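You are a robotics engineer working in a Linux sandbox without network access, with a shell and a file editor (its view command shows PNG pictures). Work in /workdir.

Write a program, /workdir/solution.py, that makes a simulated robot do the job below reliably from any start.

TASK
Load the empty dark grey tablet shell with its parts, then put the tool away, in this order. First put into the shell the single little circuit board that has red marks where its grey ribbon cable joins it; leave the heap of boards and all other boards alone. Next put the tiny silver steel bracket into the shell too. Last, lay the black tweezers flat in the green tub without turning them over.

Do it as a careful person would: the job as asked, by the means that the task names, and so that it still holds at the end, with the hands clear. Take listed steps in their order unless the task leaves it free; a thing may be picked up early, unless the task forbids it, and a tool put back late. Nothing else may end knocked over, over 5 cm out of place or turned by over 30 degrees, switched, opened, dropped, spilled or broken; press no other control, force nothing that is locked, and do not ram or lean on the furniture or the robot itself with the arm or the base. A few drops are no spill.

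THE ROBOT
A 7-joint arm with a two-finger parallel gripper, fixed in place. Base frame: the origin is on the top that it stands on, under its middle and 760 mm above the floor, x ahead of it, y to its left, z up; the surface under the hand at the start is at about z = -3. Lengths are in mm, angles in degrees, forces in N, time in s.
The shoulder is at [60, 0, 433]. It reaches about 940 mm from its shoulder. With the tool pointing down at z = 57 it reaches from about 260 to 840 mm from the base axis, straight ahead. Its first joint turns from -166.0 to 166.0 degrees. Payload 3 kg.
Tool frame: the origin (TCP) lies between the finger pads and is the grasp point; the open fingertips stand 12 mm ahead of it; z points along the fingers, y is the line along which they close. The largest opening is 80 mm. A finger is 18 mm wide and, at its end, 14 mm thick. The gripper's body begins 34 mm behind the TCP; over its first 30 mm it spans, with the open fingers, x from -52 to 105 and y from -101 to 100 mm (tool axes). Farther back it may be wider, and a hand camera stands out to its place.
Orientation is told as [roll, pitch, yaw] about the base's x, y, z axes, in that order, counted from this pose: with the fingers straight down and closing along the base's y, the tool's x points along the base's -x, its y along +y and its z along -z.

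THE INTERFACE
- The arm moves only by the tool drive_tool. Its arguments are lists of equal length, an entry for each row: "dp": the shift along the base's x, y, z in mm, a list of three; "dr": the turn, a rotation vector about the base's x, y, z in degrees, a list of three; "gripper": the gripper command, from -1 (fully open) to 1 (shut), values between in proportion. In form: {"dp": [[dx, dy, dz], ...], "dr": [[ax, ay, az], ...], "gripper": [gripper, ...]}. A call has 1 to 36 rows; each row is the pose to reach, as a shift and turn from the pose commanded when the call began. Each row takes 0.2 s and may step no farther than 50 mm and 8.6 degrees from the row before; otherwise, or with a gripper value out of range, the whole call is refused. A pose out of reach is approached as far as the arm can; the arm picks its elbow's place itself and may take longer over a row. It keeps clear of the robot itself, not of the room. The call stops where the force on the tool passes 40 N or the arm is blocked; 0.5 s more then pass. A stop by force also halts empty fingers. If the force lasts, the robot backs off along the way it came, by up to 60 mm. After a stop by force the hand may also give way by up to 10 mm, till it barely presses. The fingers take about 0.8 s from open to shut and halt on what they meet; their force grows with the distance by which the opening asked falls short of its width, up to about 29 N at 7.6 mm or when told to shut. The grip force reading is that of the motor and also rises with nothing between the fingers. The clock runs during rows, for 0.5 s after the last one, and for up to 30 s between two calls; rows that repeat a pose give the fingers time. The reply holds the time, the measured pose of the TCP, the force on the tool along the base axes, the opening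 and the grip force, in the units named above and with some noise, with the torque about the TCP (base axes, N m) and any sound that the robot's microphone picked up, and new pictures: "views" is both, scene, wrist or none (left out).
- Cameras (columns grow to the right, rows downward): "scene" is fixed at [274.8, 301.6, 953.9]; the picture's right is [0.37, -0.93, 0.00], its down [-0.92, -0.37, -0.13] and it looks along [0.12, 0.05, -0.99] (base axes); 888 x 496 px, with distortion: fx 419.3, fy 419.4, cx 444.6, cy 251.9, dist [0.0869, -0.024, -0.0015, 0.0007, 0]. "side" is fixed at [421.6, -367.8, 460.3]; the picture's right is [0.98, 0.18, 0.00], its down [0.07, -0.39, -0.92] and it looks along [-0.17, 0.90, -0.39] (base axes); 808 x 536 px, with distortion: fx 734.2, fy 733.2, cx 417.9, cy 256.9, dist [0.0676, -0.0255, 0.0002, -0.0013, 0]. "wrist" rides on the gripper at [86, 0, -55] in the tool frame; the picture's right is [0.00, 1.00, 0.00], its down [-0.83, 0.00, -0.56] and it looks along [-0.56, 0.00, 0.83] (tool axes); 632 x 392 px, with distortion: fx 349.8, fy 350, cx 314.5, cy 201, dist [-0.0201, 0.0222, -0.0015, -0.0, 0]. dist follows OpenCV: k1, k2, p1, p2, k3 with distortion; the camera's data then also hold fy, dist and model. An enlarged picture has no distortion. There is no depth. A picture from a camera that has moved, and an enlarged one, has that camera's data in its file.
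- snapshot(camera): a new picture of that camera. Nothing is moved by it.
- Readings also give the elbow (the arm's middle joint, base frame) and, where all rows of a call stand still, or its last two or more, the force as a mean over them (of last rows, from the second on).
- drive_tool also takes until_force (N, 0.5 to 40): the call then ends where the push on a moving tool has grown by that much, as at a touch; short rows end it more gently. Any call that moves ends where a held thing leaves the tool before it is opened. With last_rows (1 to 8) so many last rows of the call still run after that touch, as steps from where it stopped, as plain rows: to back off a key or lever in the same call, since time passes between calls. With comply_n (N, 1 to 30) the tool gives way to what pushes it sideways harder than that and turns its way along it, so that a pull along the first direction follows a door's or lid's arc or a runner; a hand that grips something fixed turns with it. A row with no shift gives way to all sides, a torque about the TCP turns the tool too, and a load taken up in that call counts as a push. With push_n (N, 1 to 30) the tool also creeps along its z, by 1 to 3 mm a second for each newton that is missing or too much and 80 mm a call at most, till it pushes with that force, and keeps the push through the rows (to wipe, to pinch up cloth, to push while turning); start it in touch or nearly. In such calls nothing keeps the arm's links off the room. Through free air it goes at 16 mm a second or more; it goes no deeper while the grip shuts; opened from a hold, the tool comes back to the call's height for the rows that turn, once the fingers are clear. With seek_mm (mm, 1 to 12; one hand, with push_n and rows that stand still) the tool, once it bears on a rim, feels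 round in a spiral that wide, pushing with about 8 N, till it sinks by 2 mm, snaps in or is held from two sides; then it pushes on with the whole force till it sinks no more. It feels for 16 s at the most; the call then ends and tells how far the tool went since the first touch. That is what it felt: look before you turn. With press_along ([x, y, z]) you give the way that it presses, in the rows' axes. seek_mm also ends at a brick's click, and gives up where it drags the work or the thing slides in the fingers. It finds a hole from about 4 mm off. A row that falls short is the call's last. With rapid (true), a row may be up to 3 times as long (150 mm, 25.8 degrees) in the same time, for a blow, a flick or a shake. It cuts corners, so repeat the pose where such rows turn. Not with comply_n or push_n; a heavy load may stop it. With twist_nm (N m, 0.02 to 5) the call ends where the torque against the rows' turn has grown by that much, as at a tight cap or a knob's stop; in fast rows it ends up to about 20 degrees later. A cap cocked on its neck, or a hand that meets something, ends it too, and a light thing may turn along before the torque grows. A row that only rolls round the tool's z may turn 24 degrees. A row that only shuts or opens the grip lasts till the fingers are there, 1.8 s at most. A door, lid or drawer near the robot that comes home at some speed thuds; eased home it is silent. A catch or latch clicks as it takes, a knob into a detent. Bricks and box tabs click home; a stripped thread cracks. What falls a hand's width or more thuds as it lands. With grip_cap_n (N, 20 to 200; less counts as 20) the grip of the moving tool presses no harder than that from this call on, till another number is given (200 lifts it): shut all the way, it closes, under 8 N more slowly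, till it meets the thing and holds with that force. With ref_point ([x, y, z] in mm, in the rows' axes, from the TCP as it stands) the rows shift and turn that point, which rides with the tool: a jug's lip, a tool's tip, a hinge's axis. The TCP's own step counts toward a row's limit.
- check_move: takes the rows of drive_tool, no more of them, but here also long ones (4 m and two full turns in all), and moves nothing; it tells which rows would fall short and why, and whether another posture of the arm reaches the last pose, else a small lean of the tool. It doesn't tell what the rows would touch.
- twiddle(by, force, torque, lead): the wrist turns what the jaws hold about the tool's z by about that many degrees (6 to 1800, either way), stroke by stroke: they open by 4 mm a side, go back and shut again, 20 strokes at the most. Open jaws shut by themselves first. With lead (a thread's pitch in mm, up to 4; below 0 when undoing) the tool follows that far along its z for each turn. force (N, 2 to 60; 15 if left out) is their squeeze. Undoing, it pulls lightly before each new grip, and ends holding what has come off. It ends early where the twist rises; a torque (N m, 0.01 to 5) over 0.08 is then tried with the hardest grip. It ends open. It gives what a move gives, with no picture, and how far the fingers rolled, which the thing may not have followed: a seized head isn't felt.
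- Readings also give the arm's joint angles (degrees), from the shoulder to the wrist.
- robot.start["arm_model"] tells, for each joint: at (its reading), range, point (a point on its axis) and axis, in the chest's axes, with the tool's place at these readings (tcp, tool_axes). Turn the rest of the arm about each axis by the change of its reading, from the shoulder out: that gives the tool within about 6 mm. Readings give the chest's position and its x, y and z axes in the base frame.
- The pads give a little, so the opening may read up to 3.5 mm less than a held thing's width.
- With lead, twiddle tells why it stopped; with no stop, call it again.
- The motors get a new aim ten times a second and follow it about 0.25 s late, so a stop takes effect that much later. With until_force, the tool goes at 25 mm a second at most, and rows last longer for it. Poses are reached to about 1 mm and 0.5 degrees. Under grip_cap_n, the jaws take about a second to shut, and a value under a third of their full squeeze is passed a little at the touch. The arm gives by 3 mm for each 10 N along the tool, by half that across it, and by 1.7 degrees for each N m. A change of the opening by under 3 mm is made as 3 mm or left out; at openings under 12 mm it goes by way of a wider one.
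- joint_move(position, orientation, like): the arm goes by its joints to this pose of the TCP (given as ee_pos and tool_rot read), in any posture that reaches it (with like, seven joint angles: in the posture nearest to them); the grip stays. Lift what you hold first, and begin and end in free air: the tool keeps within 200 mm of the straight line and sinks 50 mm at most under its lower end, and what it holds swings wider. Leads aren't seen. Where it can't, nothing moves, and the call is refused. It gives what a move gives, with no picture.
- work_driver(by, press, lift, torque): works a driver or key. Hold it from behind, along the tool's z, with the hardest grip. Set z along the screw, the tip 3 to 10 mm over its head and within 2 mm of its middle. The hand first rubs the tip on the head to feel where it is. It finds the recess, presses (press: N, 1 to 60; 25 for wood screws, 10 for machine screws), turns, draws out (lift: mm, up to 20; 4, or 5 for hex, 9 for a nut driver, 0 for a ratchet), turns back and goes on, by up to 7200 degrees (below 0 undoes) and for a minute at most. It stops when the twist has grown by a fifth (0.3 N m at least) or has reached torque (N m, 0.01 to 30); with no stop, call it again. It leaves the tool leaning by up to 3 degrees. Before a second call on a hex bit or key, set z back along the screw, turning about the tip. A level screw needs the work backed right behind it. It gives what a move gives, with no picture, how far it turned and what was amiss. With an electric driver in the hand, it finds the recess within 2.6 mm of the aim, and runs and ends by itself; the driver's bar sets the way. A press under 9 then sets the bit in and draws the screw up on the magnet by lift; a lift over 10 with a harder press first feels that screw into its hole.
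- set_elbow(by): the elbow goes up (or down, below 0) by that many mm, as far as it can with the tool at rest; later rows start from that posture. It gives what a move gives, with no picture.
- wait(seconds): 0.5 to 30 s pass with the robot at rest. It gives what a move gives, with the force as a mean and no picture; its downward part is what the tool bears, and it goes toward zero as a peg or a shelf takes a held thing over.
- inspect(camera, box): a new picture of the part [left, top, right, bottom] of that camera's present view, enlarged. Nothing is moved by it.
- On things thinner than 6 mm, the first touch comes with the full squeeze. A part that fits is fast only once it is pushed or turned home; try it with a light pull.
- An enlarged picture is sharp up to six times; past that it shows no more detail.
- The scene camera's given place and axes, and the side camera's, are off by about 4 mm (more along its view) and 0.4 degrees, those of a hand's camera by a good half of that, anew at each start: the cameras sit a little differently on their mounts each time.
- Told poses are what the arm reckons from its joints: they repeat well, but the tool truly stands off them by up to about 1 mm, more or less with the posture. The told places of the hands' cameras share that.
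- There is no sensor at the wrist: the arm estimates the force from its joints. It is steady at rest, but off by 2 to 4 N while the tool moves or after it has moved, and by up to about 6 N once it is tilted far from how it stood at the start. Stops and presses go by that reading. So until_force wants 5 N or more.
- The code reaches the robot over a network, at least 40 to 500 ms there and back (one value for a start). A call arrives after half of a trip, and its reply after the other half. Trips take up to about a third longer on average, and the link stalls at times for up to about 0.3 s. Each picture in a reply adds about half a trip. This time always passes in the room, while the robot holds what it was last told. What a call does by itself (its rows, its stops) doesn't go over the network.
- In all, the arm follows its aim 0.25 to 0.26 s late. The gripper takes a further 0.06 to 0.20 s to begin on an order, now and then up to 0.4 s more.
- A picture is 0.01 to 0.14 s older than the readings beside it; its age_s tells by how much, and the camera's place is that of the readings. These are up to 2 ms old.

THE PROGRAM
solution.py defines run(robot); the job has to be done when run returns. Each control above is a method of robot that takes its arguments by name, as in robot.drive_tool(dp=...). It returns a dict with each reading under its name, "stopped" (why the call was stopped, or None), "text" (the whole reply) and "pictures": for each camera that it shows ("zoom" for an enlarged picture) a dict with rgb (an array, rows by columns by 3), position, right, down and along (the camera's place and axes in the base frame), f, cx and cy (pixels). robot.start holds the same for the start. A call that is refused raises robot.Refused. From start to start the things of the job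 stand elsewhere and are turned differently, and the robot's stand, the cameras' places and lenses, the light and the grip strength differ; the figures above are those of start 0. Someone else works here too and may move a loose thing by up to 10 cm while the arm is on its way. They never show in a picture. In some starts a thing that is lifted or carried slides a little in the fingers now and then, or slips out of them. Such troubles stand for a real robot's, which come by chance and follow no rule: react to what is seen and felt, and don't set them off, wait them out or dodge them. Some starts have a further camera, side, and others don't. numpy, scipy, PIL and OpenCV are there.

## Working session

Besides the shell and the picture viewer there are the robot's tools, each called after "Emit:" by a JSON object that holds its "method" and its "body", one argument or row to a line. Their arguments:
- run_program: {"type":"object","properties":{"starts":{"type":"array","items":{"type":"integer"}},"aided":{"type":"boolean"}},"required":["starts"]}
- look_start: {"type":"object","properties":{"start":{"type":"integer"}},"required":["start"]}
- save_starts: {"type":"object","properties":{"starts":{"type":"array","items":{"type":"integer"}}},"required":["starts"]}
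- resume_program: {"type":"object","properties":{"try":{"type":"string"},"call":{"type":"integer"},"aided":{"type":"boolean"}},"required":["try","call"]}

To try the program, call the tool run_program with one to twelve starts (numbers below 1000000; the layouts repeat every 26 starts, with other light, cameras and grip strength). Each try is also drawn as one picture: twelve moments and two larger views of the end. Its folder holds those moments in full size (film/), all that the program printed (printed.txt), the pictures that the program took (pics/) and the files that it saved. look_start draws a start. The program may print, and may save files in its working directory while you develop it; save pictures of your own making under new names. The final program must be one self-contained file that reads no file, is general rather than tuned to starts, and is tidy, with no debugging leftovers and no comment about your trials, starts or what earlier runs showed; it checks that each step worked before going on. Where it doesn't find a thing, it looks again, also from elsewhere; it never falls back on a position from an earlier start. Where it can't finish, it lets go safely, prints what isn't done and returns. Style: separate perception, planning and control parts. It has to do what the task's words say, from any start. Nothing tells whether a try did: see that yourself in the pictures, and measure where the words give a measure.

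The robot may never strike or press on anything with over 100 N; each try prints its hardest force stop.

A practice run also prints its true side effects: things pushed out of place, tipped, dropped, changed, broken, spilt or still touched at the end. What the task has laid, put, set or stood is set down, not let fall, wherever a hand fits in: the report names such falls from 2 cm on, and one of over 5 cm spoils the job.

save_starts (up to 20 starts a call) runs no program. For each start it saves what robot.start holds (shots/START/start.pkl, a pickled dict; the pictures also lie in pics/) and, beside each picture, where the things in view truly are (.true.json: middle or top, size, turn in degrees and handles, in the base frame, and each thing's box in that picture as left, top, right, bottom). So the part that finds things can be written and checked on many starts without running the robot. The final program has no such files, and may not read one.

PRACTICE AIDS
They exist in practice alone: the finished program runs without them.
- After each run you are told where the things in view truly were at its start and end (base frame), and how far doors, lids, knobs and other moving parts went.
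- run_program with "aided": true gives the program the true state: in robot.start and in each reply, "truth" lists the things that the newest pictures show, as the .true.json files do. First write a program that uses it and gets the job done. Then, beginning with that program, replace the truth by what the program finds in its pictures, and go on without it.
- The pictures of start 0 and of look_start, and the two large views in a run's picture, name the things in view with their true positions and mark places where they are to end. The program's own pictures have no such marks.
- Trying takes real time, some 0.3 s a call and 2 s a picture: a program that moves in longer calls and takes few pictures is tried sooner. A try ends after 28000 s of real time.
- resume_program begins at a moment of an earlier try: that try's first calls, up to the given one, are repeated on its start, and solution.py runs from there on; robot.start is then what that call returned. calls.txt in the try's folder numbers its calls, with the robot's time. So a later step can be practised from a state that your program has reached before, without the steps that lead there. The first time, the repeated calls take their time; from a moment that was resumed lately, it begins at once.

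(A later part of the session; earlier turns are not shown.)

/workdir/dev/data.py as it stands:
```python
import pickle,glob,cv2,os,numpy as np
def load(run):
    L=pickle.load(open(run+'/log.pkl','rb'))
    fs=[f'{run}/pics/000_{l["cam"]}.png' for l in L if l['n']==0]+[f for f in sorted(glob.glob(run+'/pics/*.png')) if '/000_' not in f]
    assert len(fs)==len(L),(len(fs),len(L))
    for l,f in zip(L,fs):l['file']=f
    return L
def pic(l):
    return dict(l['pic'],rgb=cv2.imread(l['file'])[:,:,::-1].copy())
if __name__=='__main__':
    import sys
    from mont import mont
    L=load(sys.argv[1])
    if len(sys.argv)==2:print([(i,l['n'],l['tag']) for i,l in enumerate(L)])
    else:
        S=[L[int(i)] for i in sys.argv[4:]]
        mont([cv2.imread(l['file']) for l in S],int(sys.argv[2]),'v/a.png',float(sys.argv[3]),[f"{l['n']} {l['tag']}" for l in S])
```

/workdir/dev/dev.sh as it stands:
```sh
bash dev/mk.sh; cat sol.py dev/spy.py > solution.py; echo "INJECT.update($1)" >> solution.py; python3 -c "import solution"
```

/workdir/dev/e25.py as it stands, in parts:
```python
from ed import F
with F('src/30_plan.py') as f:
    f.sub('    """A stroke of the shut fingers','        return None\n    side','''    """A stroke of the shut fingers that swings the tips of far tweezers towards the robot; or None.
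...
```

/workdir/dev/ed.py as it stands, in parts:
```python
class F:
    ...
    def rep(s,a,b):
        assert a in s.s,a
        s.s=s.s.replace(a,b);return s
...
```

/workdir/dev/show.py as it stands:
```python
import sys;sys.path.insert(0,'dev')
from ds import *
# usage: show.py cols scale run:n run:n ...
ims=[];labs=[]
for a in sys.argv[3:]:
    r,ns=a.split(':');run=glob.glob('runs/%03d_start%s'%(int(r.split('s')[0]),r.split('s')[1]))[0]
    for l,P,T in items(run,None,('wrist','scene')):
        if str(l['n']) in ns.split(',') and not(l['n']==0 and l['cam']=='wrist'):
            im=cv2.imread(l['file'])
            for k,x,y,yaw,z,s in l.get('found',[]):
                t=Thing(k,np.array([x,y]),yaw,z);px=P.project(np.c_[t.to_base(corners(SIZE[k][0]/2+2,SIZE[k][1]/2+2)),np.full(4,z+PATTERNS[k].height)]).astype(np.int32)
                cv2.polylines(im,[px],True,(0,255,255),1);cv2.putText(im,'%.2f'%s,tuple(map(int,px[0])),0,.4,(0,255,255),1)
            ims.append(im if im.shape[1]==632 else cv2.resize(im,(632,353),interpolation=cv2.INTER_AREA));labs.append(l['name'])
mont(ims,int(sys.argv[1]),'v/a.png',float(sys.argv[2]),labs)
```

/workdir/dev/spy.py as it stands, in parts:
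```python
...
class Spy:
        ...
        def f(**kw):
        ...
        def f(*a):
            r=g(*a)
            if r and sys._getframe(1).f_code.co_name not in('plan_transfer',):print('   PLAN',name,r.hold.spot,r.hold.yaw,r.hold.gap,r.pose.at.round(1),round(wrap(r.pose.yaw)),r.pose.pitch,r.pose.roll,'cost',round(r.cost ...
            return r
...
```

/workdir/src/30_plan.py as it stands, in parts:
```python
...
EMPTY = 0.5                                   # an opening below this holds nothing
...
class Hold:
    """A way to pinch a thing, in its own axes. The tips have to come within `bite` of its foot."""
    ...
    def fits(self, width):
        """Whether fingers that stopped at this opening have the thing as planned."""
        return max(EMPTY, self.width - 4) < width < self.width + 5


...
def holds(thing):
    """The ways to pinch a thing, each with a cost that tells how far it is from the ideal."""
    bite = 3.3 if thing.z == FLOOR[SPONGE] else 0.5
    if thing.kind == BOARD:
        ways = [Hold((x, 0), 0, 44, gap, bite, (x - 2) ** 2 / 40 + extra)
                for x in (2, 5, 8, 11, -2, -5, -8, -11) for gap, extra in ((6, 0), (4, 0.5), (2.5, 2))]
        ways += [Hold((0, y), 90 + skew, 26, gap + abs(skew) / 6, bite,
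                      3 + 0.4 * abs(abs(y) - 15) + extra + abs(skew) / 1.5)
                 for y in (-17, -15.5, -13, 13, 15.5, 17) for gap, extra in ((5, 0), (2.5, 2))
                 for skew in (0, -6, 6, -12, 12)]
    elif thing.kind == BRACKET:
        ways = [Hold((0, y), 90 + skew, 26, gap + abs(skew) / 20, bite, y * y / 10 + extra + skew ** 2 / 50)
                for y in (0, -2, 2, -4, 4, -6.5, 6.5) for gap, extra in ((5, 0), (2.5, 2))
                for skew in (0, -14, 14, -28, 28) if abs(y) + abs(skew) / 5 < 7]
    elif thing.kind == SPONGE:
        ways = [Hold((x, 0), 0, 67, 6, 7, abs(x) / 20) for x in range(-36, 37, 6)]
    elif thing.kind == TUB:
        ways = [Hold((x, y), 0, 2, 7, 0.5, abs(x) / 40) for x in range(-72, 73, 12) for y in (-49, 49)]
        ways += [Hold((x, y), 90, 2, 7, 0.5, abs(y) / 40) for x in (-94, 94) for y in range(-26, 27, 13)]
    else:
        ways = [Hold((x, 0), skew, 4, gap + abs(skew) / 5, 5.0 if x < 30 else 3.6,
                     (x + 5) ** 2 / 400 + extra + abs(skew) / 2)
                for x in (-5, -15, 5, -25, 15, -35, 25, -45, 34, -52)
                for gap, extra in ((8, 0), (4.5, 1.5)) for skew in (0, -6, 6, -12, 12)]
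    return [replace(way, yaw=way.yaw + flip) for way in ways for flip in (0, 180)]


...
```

```bash
cd /workdir; export PYTHONPATH=$PYTHONPATH:dev; python3 dev/show.py 3 0.9 37s94:27,29,43,57,74,80,122,124,138,155,171,188;  sed -n 30,75p runs/037_start94/printed.txt | cut -c1-180
```

```text
INJECT deliver.carry board 14 31
   TRUTH board [381. 470.] yaw -20 z 0.0 s 0.00 by 124
19 deliver.carry board 48.0 [350.8, 447.9, 63.6] [0, 15, 168] Fz -1.0 w 0.0 16.6 q -9 124 -70 the held thing left the tool 
Another attempt for the board: it slipped
20 take_stock.still_holds board 49.6 [350.8, 447.9, 63.6] [0, 15, 168] Fz -1.1 w 0.0 15.7 q -9 124 -70  
21 take_stock.unhand.work_fingers board 54.5 [350.8, 448.0, 64.1] [0, 15, 168] Fz -0.6 w 54.0 0.1 q -9 124 -70  
22 take_stock.unhand board 56.3 [350.9, 447.3, 78.8] [0, 15, 168] Fz -1.5 w 54.0 0.1 q -8 126 -71  
23 take_stock.unhand board 57.3 [350.5, 447.6, 114.1] [0, 15, 168] Fz -1.7 w 54.0 0.0 q -6 128 -74  
24 locate.view.travel shell 62.1 [245.9, 287.0, 219.8] [0, 0, 92] Fz 0.2 w 80.0 0.1 q -1 167 -34  
   SEEN 25 shell [244.4 353.5] yaw 47 z 0.0 s 0.71 err 4.2 
26 locate.view.travel board 66.5 [369.6, 448.7, 135.1] [0, 0, 180] Fz -0.7 w 80.0 0.1 q 7 126 -118  
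   SEEN 27 shell [249.2 358.8] yaw 47 z 0.0 s 0.52 err 5.2 
   SEEN 27 board [383.2 470. ] yaw -20 z 0.0 s 1.13 err 2.2 [0.88]
   SEEN 27 screw shaker [155.9 552.4] yaw -45 z 0.0 s 0.60 err 650.1 
   PLAN plan_transfer (2, 0) 180 6 [385.1 469.4  12. ] 160 0.0 0.0 cost 1.4 board [383.2 470. ] yaw -20 z 0.0 s 1.13
28 take.approach.travel board 70.9 [385.2, 469.5, 86.8] [0, 0, 160] Fz 0.0 w 80.0 0.1 q 2 119 -102  
   SEEN 29 board [382.2 469.3] yaw -19 z 0.0 s 1.10 err 1.8 [0.84, 0.83]
30 take.pinch board 73.6 [383.8, 467.9, 54.2] [0, 0, 161] Fz 0.5 w 56.0 0.1 q 2 117 -102  
31 take.pinch.feel board 76.2 [383.9, 468.7, 15.6] [0, 0, 161] Fz 0.3 w 56.0 0.0 q 2 113 -102  
32 take.pinch.feel board 78.5 [384.0, 469.2, 14.1] [0, 0, 161] Fz 1.1 w 56.0 0.3 q 2 113 -102 stopped in row 8: the force on the tool changed by as much a 
33 take.pinch board 79.3 [384.0, 469.2, 14.2] [0, 0, 161] Fz 0.2 w 56.0 0.1 q 2 113 -102  
   TRUTH board [382. 465.] yaw -21 z 0.0 s 0.00 by 5
34 take.pinch.work_fingers board 82.0 [384.0, 468.8, 15.0] [0, 0, 161] Fz 2.3 w 0.0 11.9 q 2 113 -102  
35 take.unhand.work_fingers board 86.7 [384.3, 468.8, 14.4] [0, 0, 161] Fz -0.1 w 53.8 0.1 q 2 113 -102  
36 take.unhand board 88.3 [384.2, 468.8, 28.9] [0, 0, 161] Fz -1.6 w 53.8 0.0 q 3 114 -102  
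37 take.unhand board 89.3 [383.6, 468.6, 63.4] [0, 0, 161] Fz -1.7 w 53.8 0.2 q 3 117 -102  
Another attempt for the board: the fingers missed it
38 locate.view.travel shell 93.5 [251.2, 294.1, 220.6] [0, 0, 92] Fz 0.0 w 79.8 0.0 q 3 165 -34  
   SEEN 39 shell [243.9 352.1] yaw 45 z 0.0 s 0.76 err 6.6 
40 locate.view.travel board 99.1 [368.3, 480.5, 135.1] [0, 0, -40] Fz -0.3 w 79.8 0.1 q -13 121 85  
   SEEN 41 sponge [467.6 513.3] yaw 43 z 0.0 s 0.52 err 8.9 [0.42, 0.39]
   SEEN 41 board [380.5 465.8] yaw -22 z 0.0 s 0.84 err 2.2 [0.71]
   SEEN 41 screw shaker NONE 
   PLAN plan_transfer (0, -15.5) 90 5.0 [374.7 451.5  12. ] 68 0.0 0.0 cost 4.1 board [380.5 465.8] yaw -22 z 0.0 s 0.84
42 take.approach.travel board 107.0 [374.4, 451.6, 87.1] [0, 0, 68] Fz -0.5 w 79.8 0.2 q 5 123 -5  
   SEEN 43 board [381.9 464.4] yaw -22 z 0.0 s 0.95 err 0.9 [0.8]
44 take.pinch board 109.8 [376.2, 450.1, 54.3] [0, 0, 68] Fz 0.7 w 36.4 0.1 q 5 120 -5  
45 take.pinch.feel board 112.5 [376.1, 450.5, 15.8] [0, 0, 68] Fz -0.5 w 36.4 0.0 q 3 117 -4  
46 take.pinch.feel board 114.5 [376.3, 450.6, 14.2] [0, 0, 68] Fz 0.4 w 36.2 0.3 q 3 117 -4 stopped in row 7: the force on the tool changed by as much a 
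47 take.pinch board 115.4 [376.3, 450.6, 14.2] [0, 0, 68] Fz 0.4 w 36.2 0.1 q 3 117 -4  
48 take.pinch.work_fingers board 117.7 [376.1, 450.7, 14.3] [0, 0, 68] Fz -0.4 w 0.0 16.8 q 3 117 -4  
49 take.unhand.work_fingers board 121.3 [376.2, 450.7, 14.4] [0, 0, 68] Fz -0.5 w 35.8 0.1 q 3 117 -4  
50 take.unhand board 123.0 [376.0, 450.0, 29.4] [0, 0, 68] Fz -1.4 w 35.8 0.1 q 4 118 -5  
51 take.unhand board 124.0 [375.8, 450.2, 63.9] [0, 0, 68] Fz -0.8 w 35.8 0.0 q 5 121 -5  
Another attempt for the board: the fingers missed it
52 locate.view.travel shell 127.5 [244.9, 286.3, 220.6] [0, 0, 91] Fz -0.2 w 79.6 0.0 q 16 167 -38  
```

View /workdir/v/a.png

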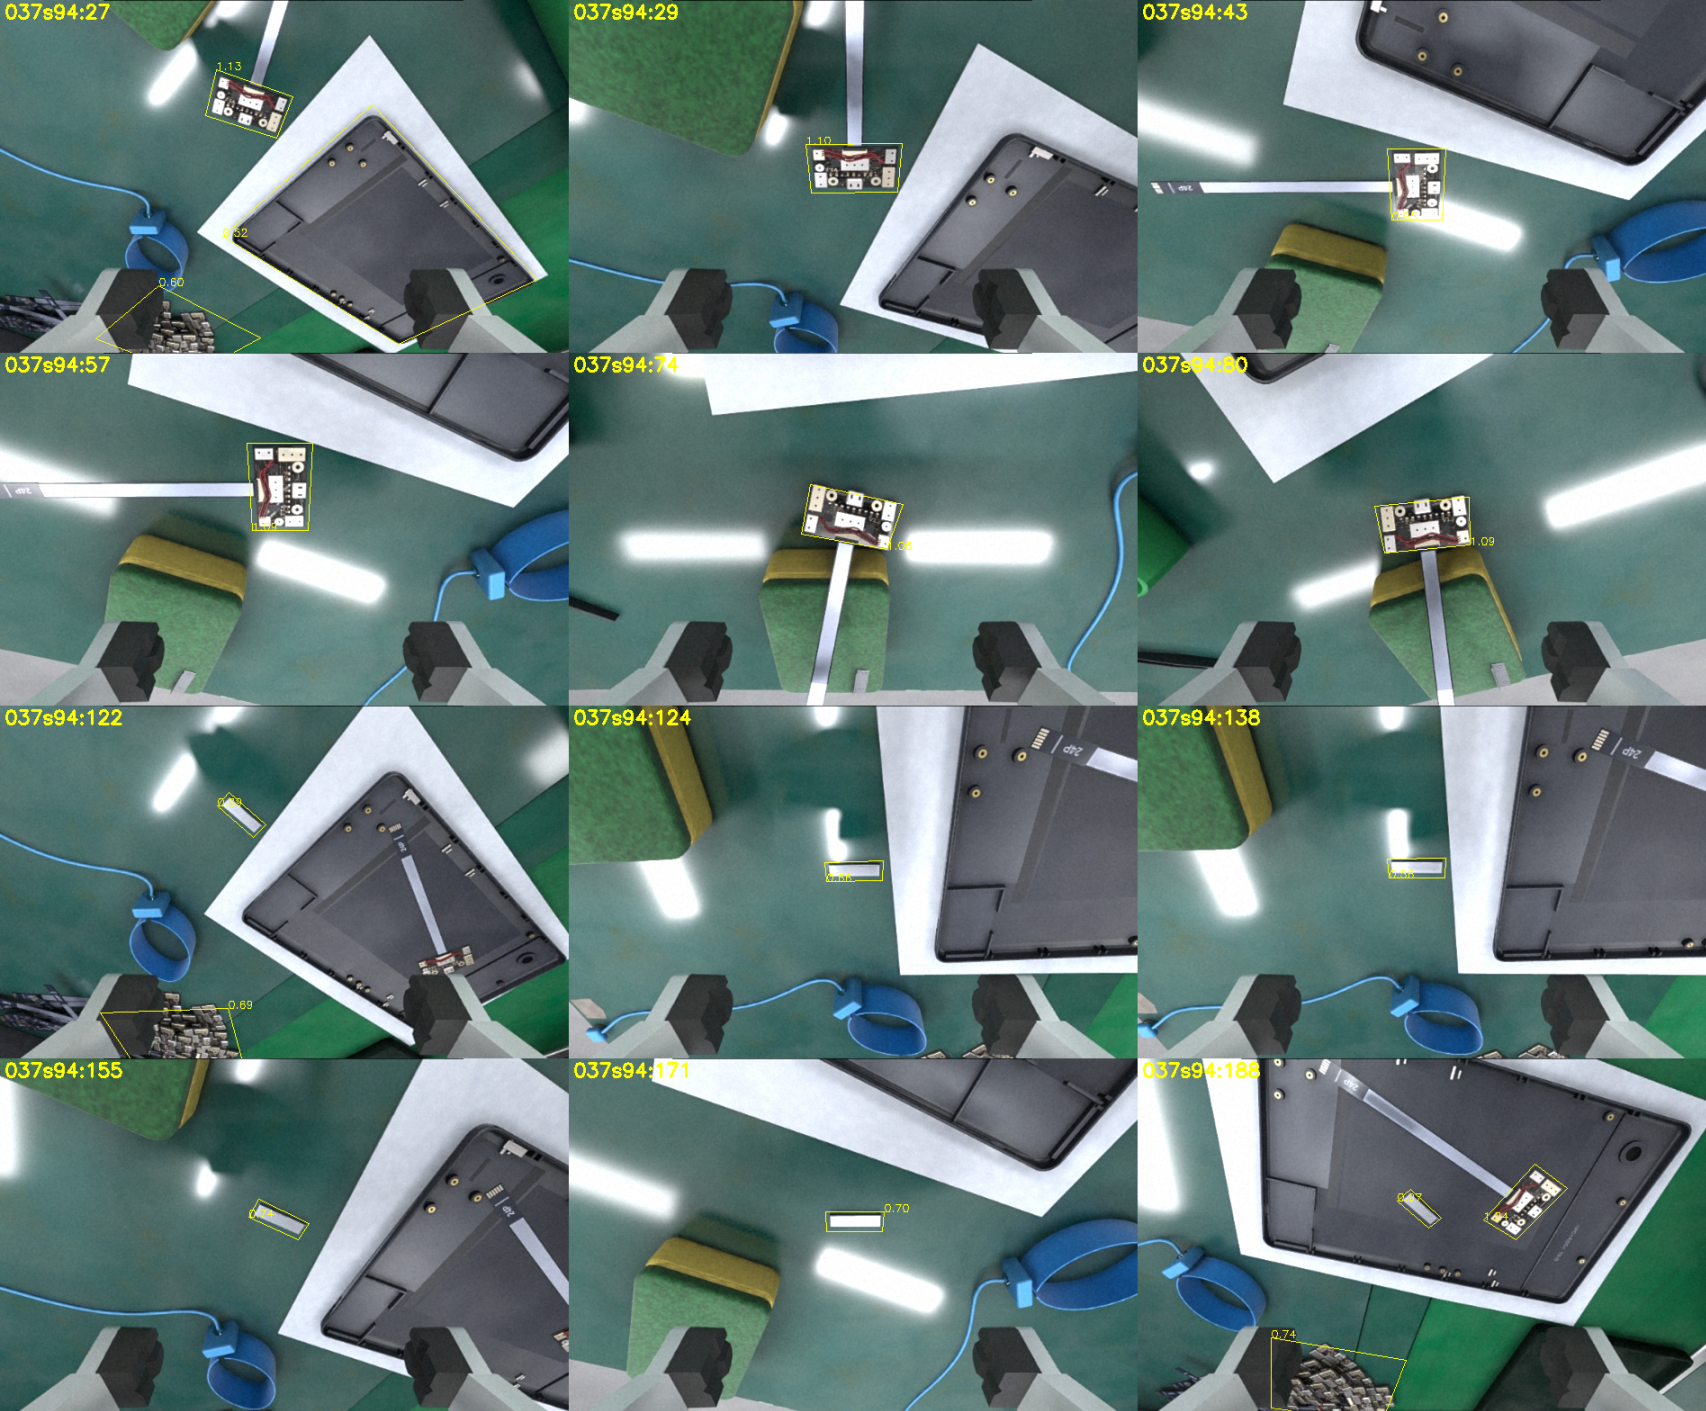

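```bash
cd /workdir; for d in runs/0*; do if grep -q "Hold((x, 0), 0, 8, " $d/solution.py 2>/dev/null; then echo -n "$d "; fi; done; echo; grep -n "Hold((x, 0), 0, 8, " -B3 -A6 runs/005_start1/solution.py; for d in runs/005_*; do echo == $d; grep -i "bracket" $d/printed.txt | head -8 | cut -c1-200; done | head -120
```

```text
runs/005_start1 runs/005_start11 runs/005_start20 
236-        ways += [Hold((0, y), 90, 26, gap, 0.5, 4 + 0.4 * (abs(y) - 15) + extra)
237-                 for y in (-17, -15.5, 15.5, 17) for gap, extra in ((5, 0), (2.5, 2))]
238-    elif kind == BRACKET:
239:        ways = [Hold((x, 0), 0, 8, gap, 0.5, abs(x) / 4 + extra)
240-                for x in (0, -6, 6) for gap, extra in ((6, 0), (3, 1.5))]
241-        ways += [Hold((0, 0), 90, 26, gap, 0.5, 3 + extra) for gap, extra in ((5, 0), (3, 1.5))]
242-    else:
243-        ways = [Hold((x, 0), skew, 4, gap + abs(skew) / 5, 5.0, abs(x + 5) ** 2 / 400 + extra + abs(skew) / 3)
244-                for x in (-5, -15, 5, -25, 15, -35, 25, -45, 35, -52)
245-                for gap, extra in ((8, 0), (4.5, 1.5)) for skew in (0, -12, 12, -24, 24)]
== runs/005_start1
bracket [  29. -783.] yaw 61 z 32.0 tilt 0
68 close bracket 128.3 [29.3, -782.0, 80.8] [0.4, 8.0, 60.9] Fz 0.9 w 20.3 0.1 q4,7 60.0 -142.5  
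bracket [  30. -782.] yaw 61 z 83.0 tilt 86
REL Pose(at=array([ 280.69445015, -785.72022774,   15.95776317]), yaw=np.float64(107.0), pitch=18, roll=0) bracket [ 281.6 -788.7] yaw 107 z 3.0 tilt 0.0 11.5
bracket [ 265. -800.] yaw 106 z 77.0 tilt 86
bracket [ 281. -787.] yaw 107 z 46.0 tilt 86
80 over bracket 153.3 [281.0, -785.9, 21.2] [-0.2, 18.0, 107.0] Fz 1.5 w 2.3 8.4 q4,7 42.9 -172.2  
81 over bracket 156.5 [280.8, -786.6, 18.5] [-0.2, 18.0, 107.0] Fz 1.0 w 2.3 8.8 q4,7 41.5 -172.6 stopped in row 13: the force on the tool changed by as much as was asked; the commanded po 
== runs/005_start11
bracket [  17. -732.] yaw 50 z 32.0 tilt 0
31 close bracket 51.7 [16.6, -732.2, 78.8] [0.3, -0.3, 50.2] Fz -2.1 w 20.1 0.1 q4,7 72.2 -138.2  
bracket [  17. -731.] yaw 50 z 88.0 tilt 90
40 mishap bracket 63.9 [-24.4, -781.7, 220.0] [0.1, 0.0, 49.8] Fz -1.9 w 79.9 0.2 q4,7 54.5 -142.7  
bracket [ -55. -755.] yaw 50 z 212.0 tilt 91
bracket [ -55. -755.] yaw 50 z 212.0 tilt 91
42 lost bracket 66.6 [-49.8, -748.1, 296.6] [0.1, 0.0, 49.8] Fz -3.5 w 79.9 0.1 q4,7 68.8 -144.6  
MOVED at close bracket [ -81. -721.] yaw 50 z 289.0 tilt 91
== runs/005_start20
bracket [659. 278.] yaw 135 z 32.0 tilt 0
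31 close bracket 57.7 [659.4, 277.8, 79.7] [-0.1, -0.2, 134.9] Fz 2.7 w 20.3 0.0 q4,7 92.5 -78.8  
bracket [658. 277.] yaw 135 z 87.0 tilt 89
REL Pose(at=array([421.41942175, 150.83287677,  15.        ]), yaw=np.float64(497.0), pitch=0, roll=0) bracket [421.4 150.8] yaw 137 z 3.0 tilt 0.0 2.4
bracket [453. 147.] yaw 137 z 87.0 tilt 89
bracket [420. 150.] yaw 137 z 52.0 tilt 89
43 over bracket 84.7 [421.4, 150.3, 20.1] [-0.2, 0.2, 136.6] Fz 1.8 w 0.6 4.8 q4,7 136.0 -46.6  
44 over bracket 88.2 [421.9, 151.1, 15.4] [-0.2, 0.1, 137.0] Fz 3.6 w 0.6 5.2 q4,7 135.3 -46.6 stopped in row 13: the force on the tool changed by as much as was asked; the commanded po 
```

```bash
cd /workdir; cat dev/ds.py; cat dev/show.py; cat dev/ed.py; cat dev/mk.sh; grep -n "snapshot" runs/037_start93/calls.txt | head -12; grep -n "snapshot" runs/037_start94/calls.txt | sed -n 20,32p
```

```text
import sys,glob,pickle,json;sys.path.insert(0,'.');sys.path.insert(0,'dev')
from sol import *
from data import load,pic
from mont import mont
def hand(p):
    C=np.array([p['right'],p['down'],p['along']]).T
    s=pickle.load(open('shots/0/start.pkl','rb')) if not hasattr(hand,'M') else None
    if s:
        w=s['pictures']['wrist'];R0=Rotation.from_euler('xyz',s['tool_rot'],degrees=True).as_matrix()
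        hand.M=R0.T@np.array([w['right'],w['down'],w['along']]).T;hand.o=R0.T@(np.array(w['position'])-s['ee_pos'])
    R=Rotation.from_matrix(C@np.linalg.inv(hand.M));r,pi,y=R.as_euler('xyz',degrees=True)
    return Pose(np.array(p['position'])-R.apply(hand.o),y,pi,r)
def items(pattern='runs/0*',tags=None,cams=('wrist',)):
    for run in sorted(glob.glob(pattern)):
        try:L=load(run)
        except Exception as e:continue
        w=[l for l in L if l['cam']=='wrist'][0];err=find_mount_error(pic(w),hand(w['pic']),80)
        cw=colour_cast(pic(w)['rgb']);cs=colour_cast(pic(L[0])['rgb'])
        for l in L:
            if l['cam']=='side' or l['cam'] not in cams or (tags and not any(t in l['tag'] for t in tags)):continue
            if l['cam']=='wrist':
                h=hand(l['pic']);P=Picture(pic(l),cw,h.turn.apply(err));l['hand']=h
                for f in on_fingers(FINGER_HULL,h,l['width']):P.hide(f)
            else:P=Picture(pic(l),cs)
            l['err']=err;l['name']=run[5:].replace('_start','s')+':'+str(l['n'])
            yield l,P,{k:Thing(k,np.array(v[:2]),v[2],v[3],v[4]) for k,v in l['T'].items()}
def patch(P,t,z,hx,hy,cell):
    x,y=np.meshgrid(np.arange(-hx,hx+1e-6,cell),np.arange(hy,-hy-1e-6,-cell))
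    xy=t.to_base(np.dstack([x,y]));px=P.project(np.dstack([xy,np.full_like(x,z)])).astype(np.float32)
    return cv2.remap(P.rgb,px,None,cv2.INTER_CUBIC).clip(0,255).astype(np.uint8)[:,:,::-1].copy()
NAMES={'returned board':(BOARD,0),'steel bracket':(BRACKET,0),'tweezers':(TWEEZERS,180),'tablet shell':(SHELL,90),'green pass tub inside':(TUB,90),'screw shaker':(SHAKER,0)}
def fix(T,b):
    T[CONSOLE]=Thing(CONSOLE,b.to_base([501,-287]),b.yaw+180);T.setdefault(SHAKER,Thing(SHAKER,b.to_base([365,-10]),0));return T
def layout(s):
    T={}
    for f in('scene','wrist','side'):
      for t in json.load(open(f'shots/{s}/pics/000_{f}.true.json'))['things']:
        if t['name'] in NAMES:
            k,o=NAMES[t['name']];T[k]=Thing(k,np.array(t.get('centre',t.get('top'))[:2]),t['yaw']+o,32. if k in(BOARD,BRACKET) else 0.)
    b=T[BOARD];T[SPONGE]=Thing(SPONGE,b.to_base([0,-20]),b.yaw+90);return fix(T,b)
def scenes():
    for s in range(26):
        st=pickle.load(open(f'shots/{s}/start.pkl','rb'));d=st['pictures']['scene'];P=Picture(d,colour_cast(d['rgb']))
        yield dict(name=f'shot{s}',tag='scene',cam='scene'),P,layout(s)
def fixed(*a,**k):
    for l,P,T in items(*a,**k):
        s=T[SPONGE];yield l,P,fix(T,Thing(BOARD,s.to_base([20,0]),s.yaw-90))
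def visible(P,t):
    xy=t.to_base(grid(np.linspace(-.5,.5,7),np.linspace(-.5,.5,7))*SIZE[t.kind][:2]);px=P.project(np.c_[xy,np.full(49,t.z+PATTERNS[t.kind].height)]).astype(np.float32)
    return float(cv2.remap(P.usable,px[None],None,cv2.INTER_NEAREST).mean())
def draw(P,things,cols=((255,255,0),(0,0,255),(255,0,255),(255,0,255),(255,0,255))):
    im=P.rgb.astype(np.uint8)[:,:,::-1].copy()
    for t,c in zip(things,cols):cv2.polylines(im,[P.project(np.c_[t.outline(),np.full(4,t.z+PATTERNS[t.kind].height)]).astype(np.int32)],True,c,1)
    return cv2.resize(im,(632,392),interpolation=cv2.INTER_AREA) if im.shape[1]!=632 else im
import sys;sys.path.insert(0,'dev')
from ds import *
# usage: show.py cols scale run:n run:n ...
ims=[];labs=[]
for a in sys.argv[3:]:
    r,ns=a.split(':');run=glob.glob('runs/%03d_start%s'%(int(r.split('s')[0]),r.split('s')[1]))[0]
    for l,P,T in items(run,None,('wrist','scene')):
        if str(l['n']) in ns.split(',') and not(l['n']==0 and l['cam']=='wrist'):
            im=cv2.imread(l['file'])
            for k,x,y,yaw,z,s in l.get('found',[]):
                t=Thing(k,np.array([x,y]),yaw,z);px=P.project(np.c_[t.to_base(corners(SIZE[k][0]/2+2,SIZE[k][1]/2+2)),np.full(4,z+PATTERNS[k].height)]).astype(np.int32)
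                cv2.polylines(im,[px],True,(0,255,255),1);cv2.putText(im,'%.2f'%s,tuple(map(int,px[0])),0,.4,(0,255,255),1)
            ims.append(im if im.shape[1]==632 else cv2.resize(im,(632,353),interpolation=cv2.INTER_AREA));labs.append(l['name'])
mont(ims,int(sys.argv[1]),'v/a.png',float(sys.argv[2]),labs)
class F:
    def __init__(s,p):s.p=p;s.s=open(p).read()
    def sub(s,a,b,new):
        i=s.s.index(a);j=s.s.index(b,i) if b else len(s.s);s.s=s.s[:i]+new+s.s[j:];return s
    def rep(s,a,b):
        assert a in s.s,a
        s.s=s.s.replace(a,b);return s
    def __enter__(s):return s
    def __exit__(s,t,*a):
        if t is None:open(s.p,'w').write(s.s)
cat src/1*.py src/2*.py src/3*.py src/4*.py $(ls src/5*.py 2>/dev/null) > sol.py
1:1 0.2 s snapshot
6:6 15.6 s snapshot
8:8 19.1 s snapshot
10:10 29.3 s snapshot
25:25 65.6 s snapshot
27:27 69.5 s snapshot
29:29 75.8 s snapshot
38:38 96.8 s snapshot
45:45 109.6 s snapshot
47:47 115.1 s snapshot
49:49 123.1 s snapshot
51:51 126.7 s snapshot
88:88 214.3 s snapshot
95:95 227.9 s snapshot
97:97 232.8 s snapshot
101:101 242.3 s snapshot
103:103 246.0 s snapshot
105:105 250.1 s snapshot
120:120 281.8 s snapshot
122:122 286.3 s snapshot
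124:124 290.7 s snapshot
134:134 311.1 s snapshot
136:136 315.7 s snapshot
138:138 323.3 s snapshot
151:151 347.1 s snapshot
```

```bash
cd /workdir; cp -r src src_bak4; export PYTHONPATH=$PYTHONPATH:dev; python3 - <<'E'
from ed import F
with F('src/30_plan.py') as f:
    f.rep('''if abs(y) + abs(skew) / 5 < 7]
''','''if abs(y) + abs(skew) / 5 < 7]
        ways += [Hold((x, 0), 0, 8, gap, bite, 7 + thing.z / 2 + abs(x) / 4 + extra)        # may tip it onto its edge
                 for x in (0, -5, 5, -10, 10, -14, 14) for gap, extra in ((6, 0), (3, 2))]
''')
    f.rep('''        return max(EMPTY, self.width - 4) < width < self.width + 5''','''        return (EMPTY if self.width < 10 else self.width - 4) < width < self.width + 5''')
E
bash dev/dev.sh
```

```text
(no output)
```

Emit:
{"method": "resume_program", "body": {
  "try": "037_start93",
  "call": 49,
  "aided": true
}}

```text
start 93: the program ran to its end; ended at 584 s after 194 calls; force stops 3, the hardest at 96 N; side effects: none; picture: runs/038_start93/film.png
truly, at the start (base frame, mm): returned board middle [270.0, 720.0, 34.0], turned 0.0 degrees; tablet shell middle [256.0, 495.0, 5.0], turned 19.0 degrees; steel bracket middle [246.0, 702.0, 34.0], turned -90.0 degrees; tweezers middle [633.0, 568.0, 4.0], turned 8.0 degrees; green pass tub inside top [430.0, 500.0, 2.0], turned 180.0 degrees; green pass tub middle [430.0, 500.0, 18.0], turned 180.0 degrees; emergency stop middle [715.0, 469.0, 86.0], slid to 0.0 (shut 0.0, open 6.0); ribbon cable middle [726.0, 223.0, 3.0], turned to -0.6 degrees (shut 0.0, open 120.0); ribbon cable middle [726.0, 177.0, 3.0], turned to -0.6 degrees (shut 0.0, open 120.0); foam sheet middle [218.0, 429.0, 0.0], its own corners [[314.0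, 581.0, 1.0], [127.0, 561.0, 1.0], [121.0, 276.0, -2.0], [308.0, 297.0, -2.0]], 100% lying open; belt speed dial middle [785.0, 411.0, 65.0], turned to 0.0 degrees (shut 0.0, open 90.0); blue test tub middle [775.0, 200.0, 18.0], turned -90.0 degrees; tweezer leg middle [631.0, 565.0, 4.0], turned to -0.0 degrees (shut 0.0, open 3.0); ribbon cable middle [792.0, 223.0, 3.0], turned to 0.6 degrees (shut 0.0, open 120.0); ribbon cable middle [792.0, 177.0, 3.0], turned to 0.6 degrees (shut 0.0, open 120.0); belt stop button middle [797.0, 475.0, 62.0], slid to -0.0 (shut 0.0, open 4.0)
truly, at the end (base frame, mm): returned board middle [229.0, 511.0, 5.0], turned -42.0 degrees; tablet shell middle [256.0, 495.0, 5.0], turned 19.0 degrees; steel bracket middle [225.0, 675.0, 2.0], turned -164.0 degrees; tweezers middle [633.0, 568.0, 4.0], turned 8.0 degrees; green pass tub inside top [430.0, 500.0, 2.0], turned 180.0 degrees; sponge middle [276.0, 680.0, 19.0]; strap snap middle [119.0, 598.0, 11.0], turned 44.0 degrees; earth cord middle [103.0, 692.0, 2.0]; wrist strap middle [92.0, 571.0, 11.0], its own corners [[114.0, 595.0, 1.0], [117.0, 593.0, 1.0], [116.0, 592.0, 22.0], [114.0, 595.0, 22.0]], 17% lying open; ribbon cable middle [263.0, 480.0, 4.0], turned to 0.4 degrees (shut 0.0, open 120.0); foam sheet middle [218.0, 429.0, 0.0], its own corners [[314.0, 581.0, 1.0], [127.0, 561.0, 1.0], [121.0, 276.0, -2.0], [308.0, 296.0, -2.0]], 100% lying open; charging board middle [-6.0, 549.0, 3.0], turned 135.0 degrees; ribbon cable middle [-38.0, 596.0, 15.0], turned to -8.6 degrees (shut 0.0, open 120.0); charging board middle [-11.0, 531.0, 17.0], turned 133.0 degrees; charging board middle [7.0, 522.0, 2.0], turned 125.0 degrees; ribbon cable middle [-19.0, 560.0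, 1.0], turned to -0.2 degrees (shut 0.0, open 120.0)
truly, parts that move: emergency stop slides from 0 (shut) to 6 (open) mm: 0 at the start, 0 to 0 on the way, 0 at the end; ribbon cable turns from 0 (shut) to 120 (open) degrees: -0.6 at the start, -0.6 to -0.6 on the way, -0.6 at the end; ribbon cable turns from 0 (shut) to 120 (open) degrees: -0.6 at the start, -0.6 to -0.6 on the way, -0.6 at the end; belt speed dial turns from 0 (shut) to 90 (open) degrees: 0 at the start, 0 to 0 on the way, 0 at the end; tweezer leg turns from 0 (shut) to 3 (open) degrees: -0 at the start, -0 to -0 on the way, -0 at the end; ribbon cable turns from 0 (shut) to 120 (open) degrees: 0.6 at the start, 0.6 to 0.6 on the way, 0.6 at the end; ribbon cable turns from 0 (shut) to 120 (open) degrees: 0.6 at the start, 0.6 to 0.6 on the way, 0.6 at the end; belt stop button slides from 0 (shut) to 4 (open) mm: -0 at the start, -0 to -0 on the way, -0 at the end
```

```bash
cd /workdir; python3 dev/story.py 38; sed -n 1,75p runs/038_start93/printed.txt | cut -c1-200; grep -n "force on the tool pass\|over 40\|passed" runs/038_start93/printed.txt | cut -c1-200
```

```text
038_start93 sh#6- bo#12- bo#14- bo#16- bo#18- bo#20- bo#22=1.19/2 bo#24=1.23/2 br#28=.68/2 br#30=.89/2 <STOP 35> [the fingers missed it] br#43- br#45- br#47=.69/1 br#49=.90/1 [the fingers missed it] br#62- br#64=.68/2 br#66=.88/2 w0.0@2 [the fingers missed it] {z0 t0} br#78=.67/2 br#80=.91/2 w0.0@2 [the fingers missed it] {z0 t0} br#92=.56/1 br#94=.85/1 <STOP 99> w0.0@2 [the fingers missed it] {z0 t0} br#107- br#109=.67/2 br#111=.71/1 w0.0@2 [the fingers missed it] {z0 t0} br#125=.72/2 br#127=.79/1 <STOP 132> w0.0@2 [the fingers missed it] {z0 t0} br#140- br#142=.86/0 [there is no way to take it] br#146=.85/0 [there is no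 way to take it] br#150=.74/1 br#152=.56/1 w0.0@4 [the fingers missed it] {z0 t0} br#164- br#166=.84/0 br#168- w0.0@2 [the fingers missed it] {z0 t0} br#181=.74/1 br#183- w0.0@2 [the fingers missed it] [Stopping: too many attempts for the bracket.] [NOT DONE: bracket into the shell.] [NOT DONE]
0 start 123.1 [228.5, 431.4, 219.9] [0, 0, 64] Fz 0.4 w 79.9 0.2 q 14 144 8  
   SEEN 1 tub [432.3 499.4] yaw 90 z 0.0 s 0.83 err 2.4 
   SEEN 1 shell NONE 
   SEEN 1 belt console [776.8 433.5] yaw 179 z 0.0 s 0.80 [0.53, 0.43]
   SEEN 1 sponge [275.2 680.7] yaw 58 z 0.0 s 0.68 err 191.3 [0.47, 0.38]
   SEEN 1 tweezers NONE 
2 limber_up None 132.5 [228.1, 431.7, 220.1] [0, 0, 117] Fz 0.0 w 79.9 0.1 q 21 145 -43  
3 limber_up.right_elbow None 133.5 [228.1, 431.7, 220.0] [0, 0, 117] Fz 0.0 w 79.9 0.1 q 21 145 -43  
4 limber_up.right_elbow None 134.8 [228.3, 431.6, 219.7] [0, 0, 117] Fz 0.2 w 79.9 0.1 q 6 145 -46  
5 locate.leads.view.travel shell 138.0 [366.4, 433.6, 270.2] [0, 0, 45] Fz -1.1 w 79.9 0.1 q -8 131 8  
   SEEN 6 shell NONE 
7 locate.leads.view.travel shell 141.4 [136.3, 434.0, 269.7] [0, 0, 45] Fz 0.9 w 79.9 0.0 q 5 148 35  
   SEEN 8 shell [254.5 489.9] yaw 108 z 0.0 s 0.77 err 7.6 
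9 locate.view.travel shell 143.9 [225.5, 431.0, 220.5] [0, 0, 63] Fz 1.3 w 79.9 0.0 q 1 145 6  
   SEEN 10 shell [257.3 489.5] yaw 109 z 0.0 s 0.76 err 6.1 
11 locate.view.travel board 147.1 [274.8, 680.6, 134.6] [0, 0, 103] Fz 0.6 w 79.9 0.0 q 4 84 -27  
   SEEN 12 sponge [274.1 677.7] yaw 56 z 0.0 s 0.64 err 188.8 [0.38, 0.36]
   SEEN 12 board NONE 
   SEEN 12 bracket [212.3 697.8] yaw 131 z 0.0 s 0.81 err 0.4 
13 locate.view.travel board 152.5 [276.7, 680.3, 134.3] [0, 0, -167] Fz -0.5 w 79.9 0.1 q 22 83 -108  
   SEEN 14 sponge [276.2 680.9] yaw 55 z 0.0 s 0.59 err 192.7 [0.37]
   SEEN 14 board NONE 
   SEEN 14 bracket [212.8 698.7] yaw 132 z 0.0 s 0.72 err 1.3 
15 locate.view.travel board 160.1 [274.1, 681.1, 136.0] [0, 0, 13] Fz 0.7 w 79.9 0.1 q -11 84 52  
   SEEN 16 sponge [273.9 678.8] yaw 56 z 0.0 s 0.63 err 189.7 [0.42]
   SEEN 16 board NONE 
   SEEN 16 bracket [211.9 698.2] yaw 132 z 0.0 s 0.77 err 0.4 [0.59, 0.56]
17 locate.leads.view.travel board 164.8 [210.3, 614.9, 269.7] [0, 0, 45] Fz 0.7 w 79.9 0.2 q -9 108 28  
   SEEN 18 sponge [273.9 678.3] yaw 56 z 0.0 s 0.69 err 189.3 [0.4]
   SEEN 18 board NONE 
19 locate.leads.view.travel board 171.9 [110.2, 615.1, 270.2] [0, 0, 135] Fz 1.4 w 79.9 0.1 q 8 112 -47  
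   SEEN 20 sponge NONE 
   SEEN 20 board NONE 
21 locate.leads.view.travel board 177.7 [209.6, 385.1, 270.0] [0, 0, 45] Fz 0.1 w 79.9 0.1 q -2 154 24  
   SEEN 22 sponge NONE 
   SEEN 22 board [228.7 509.1] yaw -43 z 3.0 s 1.19 err 2.4 [1.08, 0.6]
23 locate.view.travel board 183.8 [229.0, 492.8, 134.7] [0, 0, 92] Fz 2.4 w 79.9 0.0 q 1 131 -20  
   SEEN 24 board [229.8 509.7] yaw -43 z 3.0 s 1.23 err 2.0 [1.07]
   SEEN 24 screw shaker NONE 
25 locate.view.travel shell 188.9 [228.2, 430.5, 219.9] [0, 0, 64] Fz 0.3 w 79.9 0.1 q -1 145 4  
   SEEN 26 shell [258. 491.] yaw 109 z 0.0 s 0.79 err 5.0 
27 locate.view.travel bracket 192.3 [210.9, 679.9, 135.4] [0, 0, 87] Fz 0.5 w 79.9 0.1 q 3 90 -8  
   SEEN 28 sponge [275.5 678.9] yaw 56 z 0.0 s 0.64 err 190.3 [0.39]
   SEEN 28 bracket [213.4 697.4] yaw 132 z 0.0 s 0.68 err 1.7 
   SEEN 28 screw shaker NONE 
   PLAN plan_transfer (0, 0) 0 6 [213.4 697.4  12. ] 132 0.0 0.0 cost 8.4 bracket [213.4 697.4] yaw 132 z 0.0 s 0.68
29 take.approach.travel bracket 198.1 [214.0, 697.5, 87.3] [0, 0, 132] Fz 0.6 w 79.9 0.0 q 10 81 -47  
   SEEN 30 bracket [213.7 697.6] yaw 131 z 0.0 s 0.89 err 1.7 [0.64]
31 take.pinch bracket 200.1 [214.0, 697.6, 53.4] [0, 0, 131] Fz 0.3 w 19.9 0.1 q 10 77 -47  
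32 take.pinch.feel bracket 202.7 [213.3, 697.3, 16.1] [0, 0, 131] Fz 1.4 w 19.9 0.1 q 9 74 -46  
33 take.pinch.feel bracket 205.4 [213.5, 697.7, 13.1] [0, 0, 131] Fz 2.2 w 20.0 0.3 q 9 73 -46 stopped in row 10: the force on the tool changed by as much  
34 take.pinch bracket 206.3 [213.6, 697.8, 13.1] [0, 0, 131] Fz 1.9 w 19.9 0.1 q 9 73 -46  
35 take.pinch.work_fingers bracket 207.9 [213.7, 698.8, 15.7] [0, 0, 131] Fz 1.3 w 0.0 0.0 q 9 73 -46 stopped in row 5: the force on the tool passed its limit at  
36 take.pinch.work_fingers bracket 209.2 [214.0, 699.1, 15.4] [0, 0, 131] Fz 5.2 w 0.0 0.1 q 9 73 -46  
37 take.unhand.work_fingers bracket 211.9 [214.0, 698.9, 15.2] [0, 0, 131] Fz 0.9 w 18.0 0.1 q 9 73 -46  
38 take.unhand bracket 213.7 [213.4, 697.6, 27.9] [0, 0, 131] Fz -1.4 w 18.0 0.2 q 10 75 -46  
39 take.unhand bracket 214.8 [213.5, 698.0, 63.0] [0, 0, 131] Fz 0.5 w 18.0 0.0 q 10 78 -46  
Another attempt for the bracket: the fingers missed it
40 locate.view.travel shell 219.1 [229.4, 432.9, 219.9] [0, 0, 64] Fz 1.6 w 79.8 0.1 q 3 145 6  
   SEEN 41 shell [256.8 490.5] yaw 109 z 0.0 s 0.78 err 5.2 
42 locate.view.travel bracket 224.4 [232.2, 696.2, 134.5] [0, 0, 176] Fz 0.2 w 79.8 0.0 q 20 82 -88  
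   SEEN 43 bracket NONE 
44 locate.view.travel bracket 231.4 [194.9, 699.0, 135.3] [0, 0, -4] Fz 1.4 w 79.8 0.0 q -13 84 75  
   SEEN 45 sponge [273.  677.8] yaw 57 z 0.0 s 0.46 err 188.3 
   SEEN 45 bracket NONE 
46 locate.view.travel bracket 236.0 [212.7, 679.4, 135.5] [0, 0, 86] Fz 0.3 w 79.8 0.0 q 3 90 -7  
   SEEN 47 sponge [275.7 678.7] yaw 56 z 0.0 s 0.64 err 190.1 [0.39]
   SEEN 47 bracket [211.8 695.9] yaw 134 z 0.0 s 0.69 err 1.3 
   SEEN 47 screw shaker NONE 
   PLAN plan_transfer (14, 0) 0 6 [202. 706.  12.] 134 0.0 0.0 cost 11.7 bracket [211.8 695.9] yaw 134 z 0.0 s 0.69
48 take.approach.travel bracket 241.9 [202.2, 705.5, 87.5] [0, 0, 134] Fz 0.9 w 79.8 0.1 q 12 79 -47  
   SEEN 49 bracket [212.2 696.8] yaw 134 z 0.0 s 0.90 err 1.3 
50 take.pinch bracket 243.9 [201.6, 707.0, 53.2] [0, 0, 134] Fz 0.8 w 19.8 0.0 q 11 75 -48  
51 take.pinch.feel bracket 246.6 [202.6, 707.0, 16.4] [0, 0, 134] Fz 1.8 w 19.8 0.0 q 11 70 -48  
52 take.pinch.feel bracket 249.2 [203.4, 707.0, 13.1] [0, 0, 134] Fz 1.3 w 19.8 0.0 q 11 70 -48 stopped in row 10: the force on the tool changed by as much  
53:35 take.pinch.work_fingers bracket 207.9 [213.7, 698.8, 15.7] [0, 0, 131] Fz 1.3 w 0.0 0.0 q 9 73 -46 stopped in row 5: the force on the tool passed its limit at  
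137:99 take.pinch.work_fingers bracket 350.6 [214.8, 682.9, 13.9] [0, 4, 132] Fz 1.5 w 4.1 0.0 q 16 75 -39 stopped in row 4: the force on the tool passed its limit at  
181:132 take.pinch.work_fingers bracket 426.3 [206.7, 685.7, 13.7] [0, 0, -166] Fz 0.1 w 4.0 0.1 q 22 77 -99 stopped in row 4: the force on the tool passed its limit at  
```

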